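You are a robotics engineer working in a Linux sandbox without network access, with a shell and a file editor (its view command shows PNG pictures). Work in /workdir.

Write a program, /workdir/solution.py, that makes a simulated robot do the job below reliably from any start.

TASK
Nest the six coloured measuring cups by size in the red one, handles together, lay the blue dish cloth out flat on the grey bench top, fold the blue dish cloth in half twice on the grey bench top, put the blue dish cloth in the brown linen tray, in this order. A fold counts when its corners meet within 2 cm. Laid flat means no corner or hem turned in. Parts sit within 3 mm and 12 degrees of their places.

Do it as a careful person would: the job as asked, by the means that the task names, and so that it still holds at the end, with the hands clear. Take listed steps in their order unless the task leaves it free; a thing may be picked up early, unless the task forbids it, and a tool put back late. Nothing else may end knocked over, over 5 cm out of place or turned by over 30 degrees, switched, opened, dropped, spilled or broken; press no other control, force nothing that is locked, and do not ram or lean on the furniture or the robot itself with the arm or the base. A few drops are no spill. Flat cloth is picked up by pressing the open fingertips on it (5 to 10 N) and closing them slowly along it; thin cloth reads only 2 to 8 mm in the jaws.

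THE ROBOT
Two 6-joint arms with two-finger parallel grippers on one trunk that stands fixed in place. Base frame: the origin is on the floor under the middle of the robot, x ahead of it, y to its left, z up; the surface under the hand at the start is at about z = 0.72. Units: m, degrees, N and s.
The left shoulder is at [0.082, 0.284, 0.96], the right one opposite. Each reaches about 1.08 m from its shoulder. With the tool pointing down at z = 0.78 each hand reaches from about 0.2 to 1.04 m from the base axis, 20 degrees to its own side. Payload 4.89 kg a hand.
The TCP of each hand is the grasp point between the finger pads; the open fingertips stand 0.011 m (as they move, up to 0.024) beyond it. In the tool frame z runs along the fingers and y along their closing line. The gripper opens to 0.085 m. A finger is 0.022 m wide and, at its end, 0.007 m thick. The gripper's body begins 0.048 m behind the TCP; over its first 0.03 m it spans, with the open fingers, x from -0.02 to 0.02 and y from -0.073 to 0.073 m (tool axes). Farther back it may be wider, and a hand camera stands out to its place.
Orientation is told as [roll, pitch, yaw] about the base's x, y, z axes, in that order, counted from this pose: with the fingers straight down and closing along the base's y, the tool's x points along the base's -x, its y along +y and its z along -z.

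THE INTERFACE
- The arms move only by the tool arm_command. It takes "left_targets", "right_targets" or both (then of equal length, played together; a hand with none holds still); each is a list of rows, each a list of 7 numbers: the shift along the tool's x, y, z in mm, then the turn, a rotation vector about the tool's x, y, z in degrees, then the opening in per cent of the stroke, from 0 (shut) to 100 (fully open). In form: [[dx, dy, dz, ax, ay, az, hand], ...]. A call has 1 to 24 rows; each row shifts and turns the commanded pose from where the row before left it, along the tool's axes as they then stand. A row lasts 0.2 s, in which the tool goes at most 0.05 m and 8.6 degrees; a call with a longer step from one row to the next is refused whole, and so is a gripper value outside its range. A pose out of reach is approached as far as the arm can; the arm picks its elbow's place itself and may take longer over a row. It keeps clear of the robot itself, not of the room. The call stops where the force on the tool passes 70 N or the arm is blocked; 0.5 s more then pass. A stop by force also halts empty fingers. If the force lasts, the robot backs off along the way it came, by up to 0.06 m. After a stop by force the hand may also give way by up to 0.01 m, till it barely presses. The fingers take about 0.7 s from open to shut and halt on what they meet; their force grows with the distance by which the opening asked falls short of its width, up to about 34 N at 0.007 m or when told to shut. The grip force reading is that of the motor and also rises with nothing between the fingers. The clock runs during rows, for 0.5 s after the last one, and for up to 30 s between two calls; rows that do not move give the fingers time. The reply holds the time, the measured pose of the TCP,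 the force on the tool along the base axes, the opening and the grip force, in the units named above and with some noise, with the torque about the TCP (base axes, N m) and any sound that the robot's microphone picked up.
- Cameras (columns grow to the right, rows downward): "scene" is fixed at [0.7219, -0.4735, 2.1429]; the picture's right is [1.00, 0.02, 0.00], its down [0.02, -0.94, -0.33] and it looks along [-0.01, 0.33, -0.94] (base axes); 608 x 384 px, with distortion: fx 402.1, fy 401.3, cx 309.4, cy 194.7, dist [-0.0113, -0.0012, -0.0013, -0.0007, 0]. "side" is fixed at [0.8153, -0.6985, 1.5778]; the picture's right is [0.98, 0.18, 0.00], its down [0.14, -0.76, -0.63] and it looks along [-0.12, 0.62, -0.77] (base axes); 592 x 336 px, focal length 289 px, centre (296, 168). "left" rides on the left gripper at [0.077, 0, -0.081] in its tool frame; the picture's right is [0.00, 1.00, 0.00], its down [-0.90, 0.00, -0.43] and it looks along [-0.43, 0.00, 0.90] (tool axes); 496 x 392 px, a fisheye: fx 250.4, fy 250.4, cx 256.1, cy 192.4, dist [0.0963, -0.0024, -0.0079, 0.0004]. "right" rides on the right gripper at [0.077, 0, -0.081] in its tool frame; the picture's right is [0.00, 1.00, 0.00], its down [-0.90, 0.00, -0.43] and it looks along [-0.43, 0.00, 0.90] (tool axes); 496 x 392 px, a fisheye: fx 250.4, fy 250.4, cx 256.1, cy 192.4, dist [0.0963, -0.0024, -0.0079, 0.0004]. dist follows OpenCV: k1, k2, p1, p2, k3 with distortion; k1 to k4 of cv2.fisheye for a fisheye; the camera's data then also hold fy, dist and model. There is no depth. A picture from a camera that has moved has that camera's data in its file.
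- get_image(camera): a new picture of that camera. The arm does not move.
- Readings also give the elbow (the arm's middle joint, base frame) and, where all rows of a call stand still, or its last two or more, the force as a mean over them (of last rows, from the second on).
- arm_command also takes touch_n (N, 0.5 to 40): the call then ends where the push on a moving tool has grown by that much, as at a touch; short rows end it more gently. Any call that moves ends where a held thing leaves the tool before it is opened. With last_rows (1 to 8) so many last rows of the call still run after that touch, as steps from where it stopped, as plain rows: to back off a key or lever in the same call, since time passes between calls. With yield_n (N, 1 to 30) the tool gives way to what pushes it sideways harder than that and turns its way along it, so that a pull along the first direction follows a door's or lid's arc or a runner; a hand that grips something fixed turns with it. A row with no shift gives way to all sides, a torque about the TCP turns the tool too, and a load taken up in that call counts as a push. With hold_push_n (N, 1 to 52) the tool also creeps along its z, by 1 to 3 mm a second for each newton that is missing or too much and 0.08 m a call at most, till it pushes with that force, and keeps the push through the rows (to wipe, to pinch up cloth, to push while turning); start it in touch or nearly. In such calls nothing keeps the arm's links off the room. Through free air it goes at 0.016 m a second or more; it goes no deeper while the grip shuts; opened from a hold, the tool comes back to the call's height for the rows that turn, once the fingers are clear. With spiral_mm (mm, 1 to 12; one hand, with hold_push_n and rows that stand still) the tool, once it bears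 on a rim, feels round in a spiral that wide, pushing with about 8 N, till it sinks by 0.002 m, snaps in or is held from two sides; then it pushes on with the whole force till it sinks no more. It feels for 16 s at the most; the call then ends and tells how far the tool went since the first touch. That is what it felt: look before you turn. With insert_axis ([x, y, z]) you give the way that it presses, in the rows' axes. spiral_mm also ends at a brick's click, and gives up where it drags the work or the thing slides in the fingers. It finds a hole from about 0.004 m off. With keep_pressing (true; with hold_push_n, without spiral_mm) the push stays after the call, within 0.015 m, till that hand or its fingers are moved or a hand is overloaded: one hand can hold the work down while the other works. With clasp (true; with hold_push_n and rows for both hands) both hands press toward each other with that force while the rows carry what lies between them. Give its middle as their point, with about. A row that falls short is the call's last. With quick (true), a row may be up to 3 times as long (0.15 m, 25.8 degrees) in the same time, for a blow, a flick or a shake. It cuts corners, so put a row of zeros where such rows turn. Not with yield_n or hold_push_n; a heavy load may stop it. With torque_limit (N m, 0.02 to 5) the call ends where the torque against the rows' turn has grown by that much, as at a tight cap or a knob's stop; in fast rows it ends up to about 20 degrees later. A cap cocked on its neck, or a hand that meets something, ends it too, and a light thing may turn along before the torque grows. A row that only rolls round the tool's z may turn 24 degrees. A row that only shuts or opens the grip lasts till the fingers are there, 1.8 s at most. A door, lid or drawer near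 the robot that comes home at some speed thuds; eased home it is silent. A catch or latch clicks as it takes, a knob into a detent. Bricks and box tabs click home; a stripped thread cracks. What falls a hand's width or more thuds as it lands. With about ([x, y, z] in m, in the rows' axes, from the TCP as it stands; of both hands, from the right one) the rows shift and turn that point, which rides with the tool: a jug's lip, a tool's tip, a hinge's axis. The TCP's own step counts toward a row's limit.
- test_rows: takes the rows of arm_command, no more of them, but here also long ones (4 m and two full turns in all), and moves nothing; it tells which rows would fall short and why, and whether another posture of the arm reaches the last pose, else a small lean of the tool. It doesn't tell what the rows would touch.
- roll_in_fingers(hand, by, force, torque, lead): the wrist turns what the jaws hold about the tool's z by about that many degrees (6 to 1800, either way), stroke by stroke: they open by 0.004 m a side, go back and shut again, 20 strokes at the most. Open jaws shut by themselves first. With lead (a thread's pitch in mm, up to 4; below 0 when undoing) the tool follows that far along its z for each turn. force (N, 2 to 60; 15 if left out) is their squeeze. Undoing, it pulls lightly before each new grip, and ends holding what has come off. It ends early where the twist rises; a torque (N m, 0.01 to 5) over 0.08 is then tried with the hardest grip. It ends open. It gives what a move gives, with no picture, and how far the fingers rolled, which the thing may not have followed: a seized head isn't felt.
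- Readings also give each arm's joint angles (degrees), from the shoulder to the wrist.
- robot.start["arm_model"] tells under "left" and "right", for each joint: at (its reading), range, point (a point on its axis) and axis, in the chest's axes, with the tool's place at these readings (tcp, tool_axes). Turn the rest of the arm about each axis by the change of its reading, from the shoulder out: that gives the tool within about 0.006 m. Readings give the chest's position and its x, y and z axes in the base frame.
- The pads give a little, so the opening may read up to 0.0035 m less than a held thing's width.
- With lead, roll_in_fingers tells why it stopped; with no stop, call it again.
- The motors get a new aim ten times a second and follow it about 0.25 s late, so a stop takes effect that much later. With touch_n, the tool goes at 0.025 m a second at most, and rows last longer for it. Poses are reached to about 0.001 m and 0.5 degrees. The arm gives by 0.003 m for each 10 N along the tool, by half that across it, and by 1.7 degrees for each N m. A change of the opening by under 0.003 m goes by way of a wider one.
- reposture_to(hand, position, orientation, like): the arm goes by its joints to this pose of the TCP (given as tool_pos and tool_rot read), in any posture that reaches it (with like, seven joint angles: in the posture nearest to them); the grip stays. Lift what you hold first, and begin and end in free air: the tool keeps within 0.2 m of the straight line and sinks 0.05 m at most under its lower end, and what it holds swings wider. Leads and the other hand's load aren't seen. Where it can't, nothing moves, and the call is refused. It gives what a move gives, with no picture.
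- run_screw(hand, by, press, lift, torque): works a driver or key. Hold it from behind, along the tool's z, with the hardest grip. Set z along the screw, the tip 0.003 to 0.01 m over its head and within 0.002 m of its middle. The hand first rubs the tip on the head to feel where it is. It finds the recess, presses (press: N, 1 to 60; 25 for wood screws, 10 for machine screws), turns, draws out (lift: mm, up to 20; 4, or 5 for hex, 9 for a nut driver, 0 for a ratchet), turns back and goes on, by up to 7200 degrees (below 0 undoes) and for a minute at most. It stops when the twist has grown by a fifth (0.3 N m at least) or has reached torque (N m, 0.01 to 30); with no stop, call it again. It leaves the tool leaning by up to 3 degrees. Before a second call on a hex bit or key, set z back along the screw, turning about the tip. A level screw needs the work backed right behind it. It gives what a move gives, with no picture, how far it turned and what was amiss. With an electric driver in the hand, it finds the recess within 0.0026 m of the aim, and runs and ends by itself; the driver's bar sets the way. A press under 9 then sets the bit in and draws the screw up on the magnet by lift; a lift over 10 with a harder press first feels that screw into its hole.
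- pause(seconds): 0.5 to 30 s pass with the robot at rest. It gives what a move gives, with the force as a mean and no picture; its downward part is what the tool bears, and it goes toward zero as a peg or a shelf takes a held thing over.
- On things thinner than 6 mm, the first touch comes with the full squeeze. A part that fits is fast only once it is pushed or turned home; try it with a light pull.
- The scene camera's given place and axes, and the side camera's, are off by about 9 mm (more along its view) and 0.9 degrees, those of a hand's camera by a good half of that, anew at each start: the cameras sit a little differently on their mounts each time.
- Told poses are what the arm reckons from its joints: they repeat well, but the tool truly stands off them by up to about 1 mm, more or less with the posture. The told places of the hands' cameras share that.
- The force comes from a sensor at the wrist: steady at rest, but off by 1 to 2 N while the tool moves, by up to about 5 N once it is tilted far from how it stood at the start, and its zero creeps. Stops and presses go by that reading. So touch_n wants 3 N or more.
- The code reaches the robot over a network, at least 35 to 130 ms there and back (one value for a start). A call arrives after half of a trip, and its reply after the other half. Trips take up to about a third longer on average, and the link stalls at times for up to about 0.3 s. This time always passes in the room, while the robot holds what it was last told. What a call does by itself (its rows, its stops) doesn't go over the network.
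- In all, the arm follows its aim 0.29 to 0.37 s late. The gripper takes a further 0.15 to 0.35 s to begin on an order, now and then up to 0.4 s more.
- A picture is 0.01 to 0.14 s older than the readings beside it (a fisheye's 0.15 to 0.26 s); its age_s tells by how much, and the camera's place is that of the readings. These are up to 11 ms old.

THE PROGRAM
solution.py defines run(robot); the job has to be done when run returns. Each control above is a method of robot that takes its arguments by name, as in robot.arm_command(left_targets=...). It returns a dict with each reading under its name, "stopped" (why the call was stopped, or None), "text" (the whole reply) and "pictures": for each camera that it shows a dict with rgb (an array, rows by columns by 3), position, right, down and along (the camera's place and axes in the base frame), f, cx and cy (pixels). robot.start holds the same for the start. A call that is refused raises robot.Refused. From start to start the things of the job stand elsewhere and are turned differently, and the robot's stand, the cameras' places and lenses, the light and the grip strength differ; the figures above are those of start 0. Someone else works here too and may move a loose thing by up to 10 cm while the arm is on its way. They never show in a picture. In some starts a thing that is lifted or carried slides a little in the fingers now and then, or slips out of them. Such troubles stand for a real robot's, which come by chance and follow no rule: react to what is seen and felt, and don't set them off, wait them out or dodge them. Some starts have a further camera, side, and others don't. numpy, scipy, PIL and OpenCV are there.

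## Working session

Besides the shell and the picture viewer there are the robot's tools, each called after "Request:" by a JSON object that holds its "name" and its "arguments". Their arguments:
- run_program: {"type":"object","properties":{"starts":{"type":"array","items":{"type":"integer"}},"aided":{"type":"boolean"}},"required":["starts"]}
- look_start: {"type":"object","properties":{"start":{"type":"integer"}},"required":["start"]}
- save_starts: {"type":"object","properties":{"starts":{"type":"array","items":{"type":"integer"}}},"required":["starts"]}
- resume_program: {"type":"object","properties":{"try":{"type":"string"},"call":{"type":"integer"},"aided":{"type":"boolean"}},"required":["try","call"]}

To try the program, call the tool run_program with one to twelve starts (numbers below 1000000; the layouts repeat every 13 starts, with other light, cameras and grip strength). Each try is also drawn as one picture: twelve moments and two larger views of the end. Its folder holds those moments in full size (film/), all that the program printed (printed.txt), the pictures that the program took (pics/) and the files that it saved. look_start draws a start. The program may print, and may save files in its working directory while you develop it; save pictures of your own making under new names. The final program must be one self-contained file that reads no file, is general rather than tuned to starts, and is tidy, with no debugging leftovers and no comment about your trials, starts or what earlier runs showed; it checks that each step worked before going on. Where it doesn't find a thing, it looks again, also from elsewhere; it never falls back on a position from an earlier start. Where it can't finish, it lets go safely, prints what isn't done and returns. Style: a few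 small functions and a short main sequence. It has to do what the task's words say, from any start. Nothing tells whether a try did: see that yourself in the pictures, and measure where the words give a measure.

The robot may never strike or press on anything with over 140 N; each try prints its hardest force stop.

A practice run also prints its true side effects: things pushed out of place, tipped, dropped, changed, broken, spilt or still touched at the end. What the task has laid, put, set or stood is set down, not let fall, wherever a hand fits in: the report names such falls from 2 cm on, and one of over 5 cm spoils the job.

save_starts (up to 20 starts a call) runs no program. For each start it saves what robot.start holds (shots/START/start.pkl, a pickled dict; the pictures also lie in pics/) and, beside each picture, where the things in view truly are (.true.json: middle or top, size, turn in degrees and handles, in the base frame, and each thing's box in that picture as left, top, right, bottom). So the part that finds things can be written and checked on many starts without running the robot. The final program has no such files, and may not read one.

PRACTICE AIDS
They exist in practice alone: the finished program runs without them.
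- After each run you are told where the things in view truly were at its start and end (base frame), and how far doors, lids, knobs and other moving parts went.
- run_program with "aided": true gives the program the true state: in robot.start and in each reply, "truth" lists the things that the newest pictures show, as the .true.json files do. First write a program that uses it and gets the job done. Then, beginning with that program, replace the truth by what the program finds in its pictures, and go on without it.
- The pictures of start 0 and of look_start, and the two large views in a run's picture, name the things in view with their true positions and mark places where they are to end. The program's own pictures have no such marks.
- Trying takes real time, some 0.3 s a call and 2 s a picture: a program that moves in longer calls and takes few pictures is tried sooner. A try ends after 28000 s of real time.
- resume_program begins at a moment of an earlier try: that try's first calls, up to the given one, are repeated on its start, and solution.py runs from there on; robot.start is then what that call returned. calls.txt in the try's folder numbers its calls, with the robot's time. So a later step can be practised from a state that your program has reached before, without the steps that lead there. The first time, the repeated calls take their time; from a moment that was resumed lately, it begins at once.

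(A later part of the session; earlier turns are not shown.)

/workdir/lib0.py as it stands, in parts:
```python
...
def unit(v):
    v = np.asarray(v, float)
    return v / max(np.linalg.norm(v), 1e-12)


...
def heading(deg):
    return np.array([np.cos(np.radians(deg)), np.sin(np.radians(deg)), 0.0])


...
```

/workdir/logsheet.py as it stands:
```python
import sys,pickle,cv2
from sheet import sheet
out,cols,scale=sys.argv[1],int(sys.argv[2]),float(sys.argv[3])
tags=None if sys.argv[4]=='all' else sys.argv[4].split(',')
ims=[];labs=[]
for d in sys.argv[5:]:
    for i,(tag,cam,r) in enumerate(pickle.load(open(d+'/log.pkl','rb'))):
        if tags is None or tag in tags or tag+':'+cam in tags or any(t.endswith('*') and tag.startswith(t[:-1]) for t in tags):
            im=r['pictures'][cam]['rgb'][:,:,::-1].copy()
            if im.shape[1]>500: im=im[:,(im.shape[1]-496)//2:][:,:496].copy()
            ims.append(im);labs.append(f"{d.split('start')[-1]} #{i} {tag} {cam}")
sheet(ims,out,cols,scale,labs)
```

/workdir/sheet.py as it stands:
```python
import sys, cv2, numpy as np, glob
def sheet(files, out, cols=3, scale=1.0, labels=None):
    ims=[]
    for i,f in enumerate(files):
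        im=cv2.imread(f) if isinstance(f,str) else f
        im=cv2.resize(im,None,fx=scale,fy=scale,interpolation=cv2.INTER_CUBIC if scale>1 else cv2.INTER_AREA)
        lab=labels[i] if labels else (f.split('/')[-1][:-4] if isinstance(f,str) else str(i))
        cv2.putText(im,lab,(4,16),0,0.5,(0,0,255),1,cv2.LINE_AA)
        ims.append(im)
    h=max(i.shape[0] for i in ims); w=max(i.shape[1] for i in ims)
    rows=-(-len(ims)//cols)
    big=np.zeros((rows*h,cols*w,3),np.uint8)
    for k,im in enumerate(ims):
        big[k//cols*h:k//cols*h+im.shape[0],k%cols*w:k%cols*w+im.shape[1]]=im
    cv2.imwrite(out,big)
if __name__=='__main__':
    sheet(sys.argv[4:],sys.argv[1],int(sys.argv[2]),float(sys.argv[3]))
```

View /workdir/view/a.png

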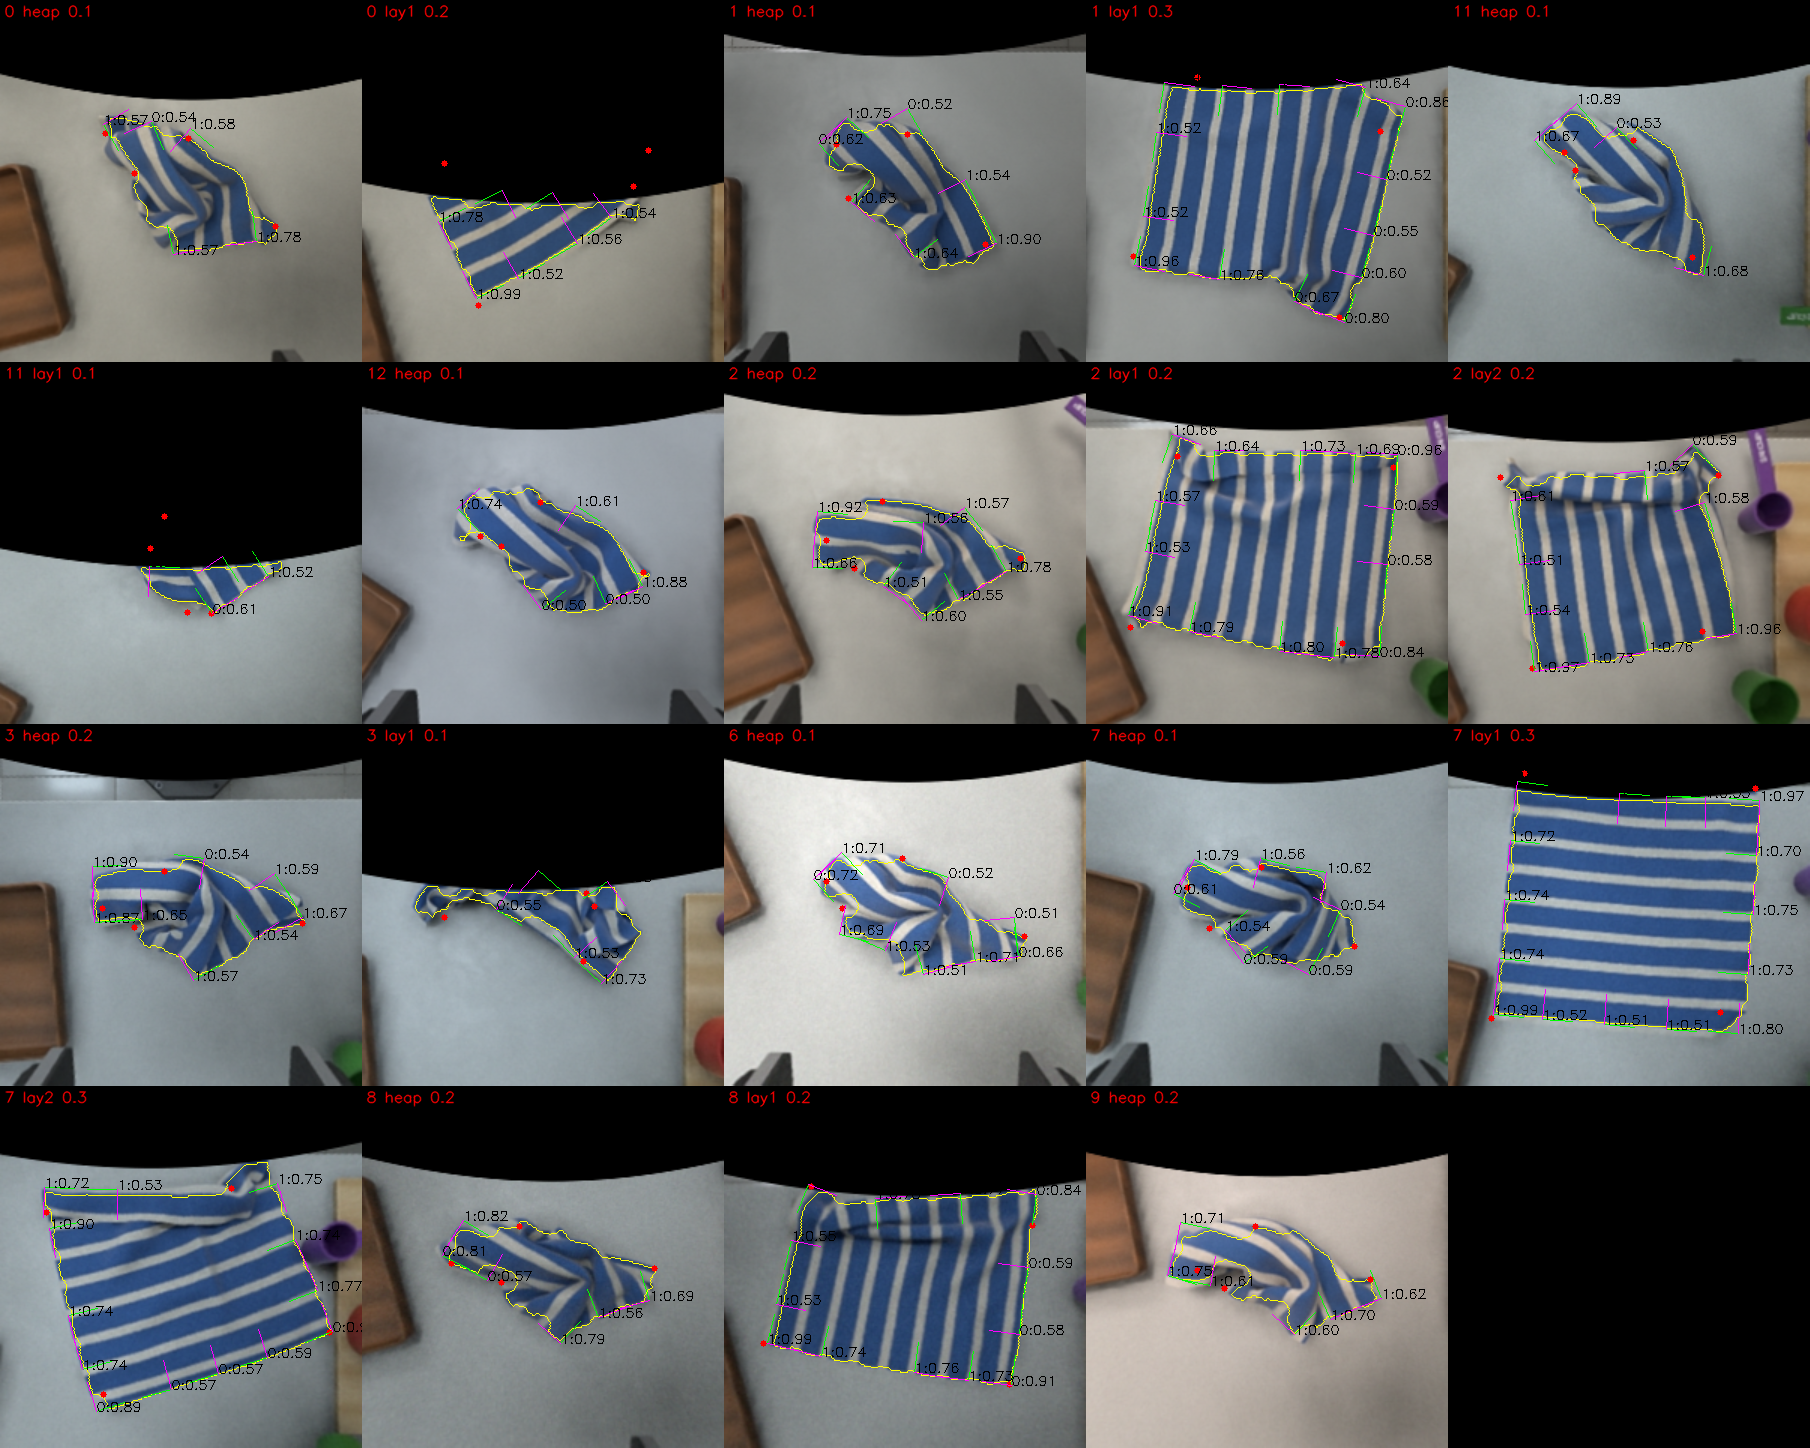

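```bash
cd /workdir && grep -v '^pic' runs/006_start7/out.txt | cut -c1-220; python logsheet.py view/a.png 4 0.9 'up,rel' runs/006_start7
```

```text
slide None [0.7365, 0.0209, 0.7459] [0.7499, -0.1836, 0.7456] [-0.8, 0.6, 3.0] [-2.1, -0.3, 3.4]
TEST 2 along 0.025 0.008 0.04 0 7 6 width 0.0023 0.0016 corner rel tip (e,w,z) [-0.023, 0.0064, -0.002] None
   after [-0.0137, 0.0216, 0.016] 0.9
TEST 0 along 0.02 0.008 0.03 0 7 6 width 0.0 0.0 corner rel tip (e,w,z) [-0.0368, -0.0207, -0.0585] None
   after [-0.0089, -0.0062, 0.0] 0.91
TEST 3 across 0.012 0.012 0.04 2 7 6 width 0.0023 0.0023 corner rel tip (e,w,z) [-0.0045, -0.0002, 0.0156] None
   after [-0.0001, -0.005, 0.001] 0.94
TEST 2 along 0.015 0.008 0.05 0 7 6 width 0.0347 0.0 corner rel tip (e,w,z) [-0.0039, -0.0235, -0.0415] None
!!SHORT right 164.2 [0.7421, -0.2275, 0.7496] [0.7465, -0.2263, 0.7736] None time_s: 164.2|left_tool_pos: [0.5493, 0.3005, 0.9009]|left_tool_rot: [-0.1, -0.2, -0.1]|left_force: [0.2, 0.4, 0.5]|left_torque: [-0.05, 0.02, 
   after [0.0339, -0.0162, 0.001] 0.84
TEST 0 bis 0.01 0.01 0.04 2 7 6 width 0.0 0.0 corner rel tip (e,w,z) [-0.0259, -0.026, -0.0583] None
   after [-0.0197, -0.0213, 0.0] 0.89
TEST 3 along 0.03 0.002 0.05 0 7 6 width 0.0023 0.0023 corner rel tip (e,w,z) [-0.0095, -0.0045, -0.0149] None
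   after [-0.0115, -0.0097, -0.005] 0.91
```

View /workdir/view/a.png

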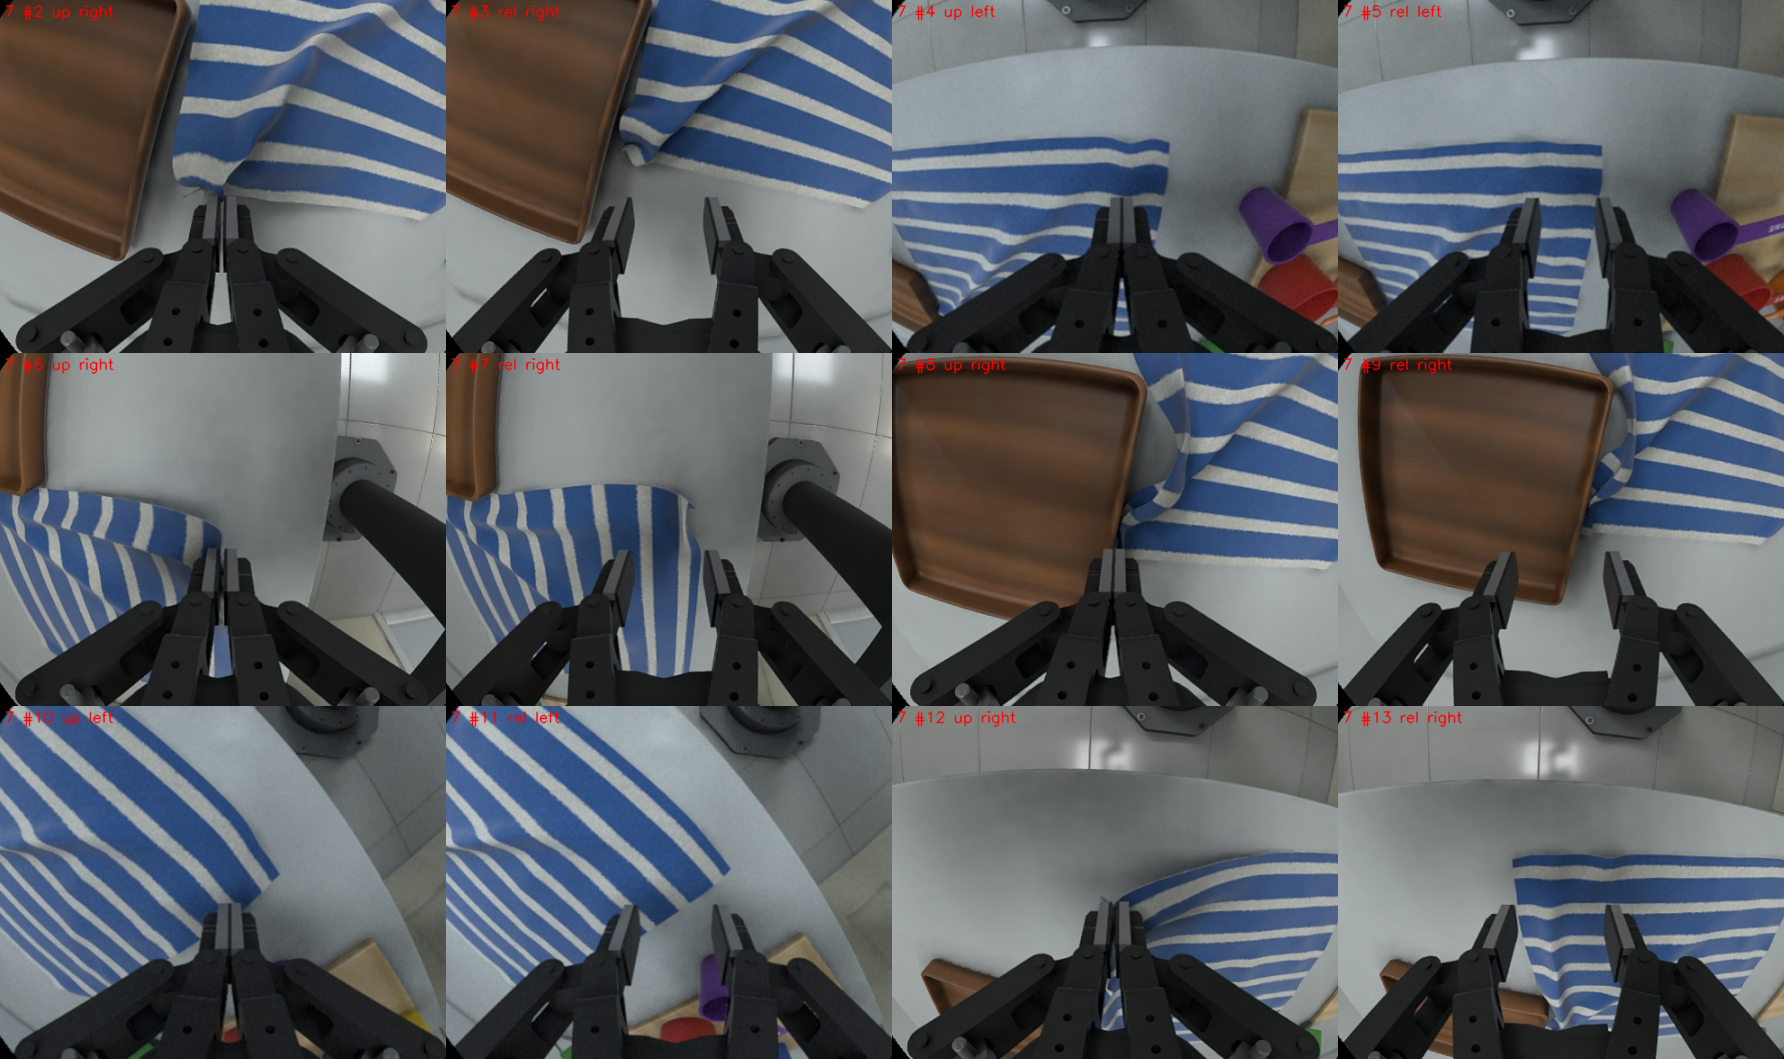

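```bash
cd /workdir && cat > /tmp/lay.py <<'EOF'
import sys; sys.path.insert(0,'/workdir')
from lib0 import *
import json,glob
from sheet import sheet
def sq(c,s,yaw):
    s=np.broadcast_to(s,2); return np.array([np.array(c[:2])+heading(yaw)[:2]*a*s[0]/2+heading(yaw+90)[:2]*b*s[1]/2 for a,b in ((1,1),(1,-1),(-1,-1),(-1,1))])
def gapb(A,B):
    best=-9
    for P,Q in ((A,B),(B,A)):
        for i in range(4):
            n=unit(P[i]+P[(i+1)%4]-2*P.mean(0)); best=max(best,(Q@n).min()-P[i]@n)
    return best
ims=[]
for n in range(13):
    T={}
    for f in glob.glob(f'shots/{n}/pics/*.true.json'):
        for t in json.load(open(f))['things']: T[t['name']]=t
    b=T['grey bench top']['top']; x0=b[0]-0.345
    tray=sq(T['linen tray']['top'],0.22,T['linen tray']['yaw']); bd=sq(T['drying board']['centre'],(0.25,0.335),0) if 1 else 0
    if abs(T['drying board']['yaw']+90)>1: print('yaw',T['drying board'])
    best=[]
    for yaws in ([0],range(-20,21,2)):
        best.append(max((min(gapb(S,tray),gapb(S,bd)),x,y,a) for x in np.arange(x0+0.17,0.72,0.01) for y in np.arange(-0.15,0.1,0.004) for a in yaws for S in [sq((x,y),0.33,a)] if S[:,0].min()>x0+0.003 and S[:,0].max()<0.9))
    print(n,round(x0,3),np.round(best,3).tolist(),T['drying board']['centre'][:2],T['linen tray']['top'][:2],T['linen tray']['yaw'])
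    im=np.full((300,500,3),255,np.uint8); px=lambda P:np.int32(np.c_[250-P[:,1]*380,300-(P[:,0]-0.35)*380])
    cv2.polylines(im,[px(sq(b,(0.69,1.21),0))],1,(0,0,0)); cv2.polylines(im,[px(tray),px(bd)],1,(0,80,160),2)
    cv2.polylines(im,[px(sq(best[0][1:3],0.33,0))],1,(255,0,0))
    for k,col,d in zip('red orange yellow green blue purple'.split(),[(0,0,255),(0,140,255),(0,200,220),(0,160,0),(255,0,0),(160,0,130)],[86,78,70,62,54,46]):
        t=T.get(k+' nesting cup')
        if t is None: continue
        h=heading(t['yaw'])[:2]; c=np.array(t['centre'][:2])-h*(t['size'][0]/2-d/2000)
        q=px(np.array([c,c+0.098*h])); cv2.circle(im,tuple(map(int,q[0])),int(d/2000*380),col,1+(t['tilt']>2)*2); cv2.line(im,tuple(map(int,q[0])),tuple(map(int,q[1])),col,5)
    ims.append(im)
sheet(ims,'view/a.png',4,0.9)
EOF
time python /tmp/lay.py
```

```text
0 0.544 [[0.02, 0.714, -0.058, 0.0], [0.02, 0.714, -0.058, 0.0]] [0.744, 0.295] [0.818, -0.374] -75.0
1 0.444 [[0.052, 0.714, -0.09, 0.0], [0.052, 0.714, -0.09, 0.0]] [0.644, 0.295] [0.718, -0.419] -90.0
2 0.444 [[0.016, 0.614, 0.046, 0.0], [0.016, 0.614, 0.046, 0.0]] [0.644, 0.395] [0.749, -0.273] -67.0
3 0.494 [[0.012, 0.714, -0.002, 0.0], [0.013, 0.674, -0.006, 2.0]] [0.694, 0.345] [0.717, -0.298] -85.0
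4 0.544 [[0.006, 0.714, -0.046, 0.0], [0.006, 0.714, -0.046, 0.0]] [0.744, 0.295] [0.884, -0.346] -101.0
5 0.544 [[0.037, 0.714, -0.078, 0.0], [0.037, 0.714, -0.078, 0.0]] [0.744, 0.295] [0.832, -0.434] -128.0
6 0.394 [[0.022, 0.714, -0.01, 0.0], [0.022, 0.714, -0.01, 0.0]] [0.594, 0.345] [0.591, -0.346] -65.0
7 0.394 [[0.034, 0.714, -0.022, 0.0], [0.034, 0.714, -0.022, 0.0]] [0.594, 0.345] [0.712, -0.358] -105.0
8 0.444 [[0.028, 0.614, -0.066, 0.0], [0.028, 0.614, -0.066, 0.0]] [0.644, 0.295] [0.728, -0.39] -75.0
9 0.444 [[0.012, 0.714, -0.05, 0.0], [0.012, 0.714, -0.05, 0.0]] [0.644, 0.295] [0.648, -0.357] -79.0
10 0.544 [[0.04, 0.714, -0.078, 0.0], [0.04, 0.714, -0.078, 0.0]] [0.744, 0.295] [0.796, -0.427] -70.0
11 0.544 [[0.033, 0.714, -0.074, 0.0], [0.033, 0.714, -0.074, 0.0]] [0.744, 0.295] [0.87, -0.423] -121.0
12 0.444 [[0.018, 0.714, -0.058, 0.0], [0.018, 0.714, -0.058, 0.0]] [0.644, 0.295] [0.727, -0.394] -124.0
real	0m24.448s
user	0m24.112s
sys	0m0.140s
```

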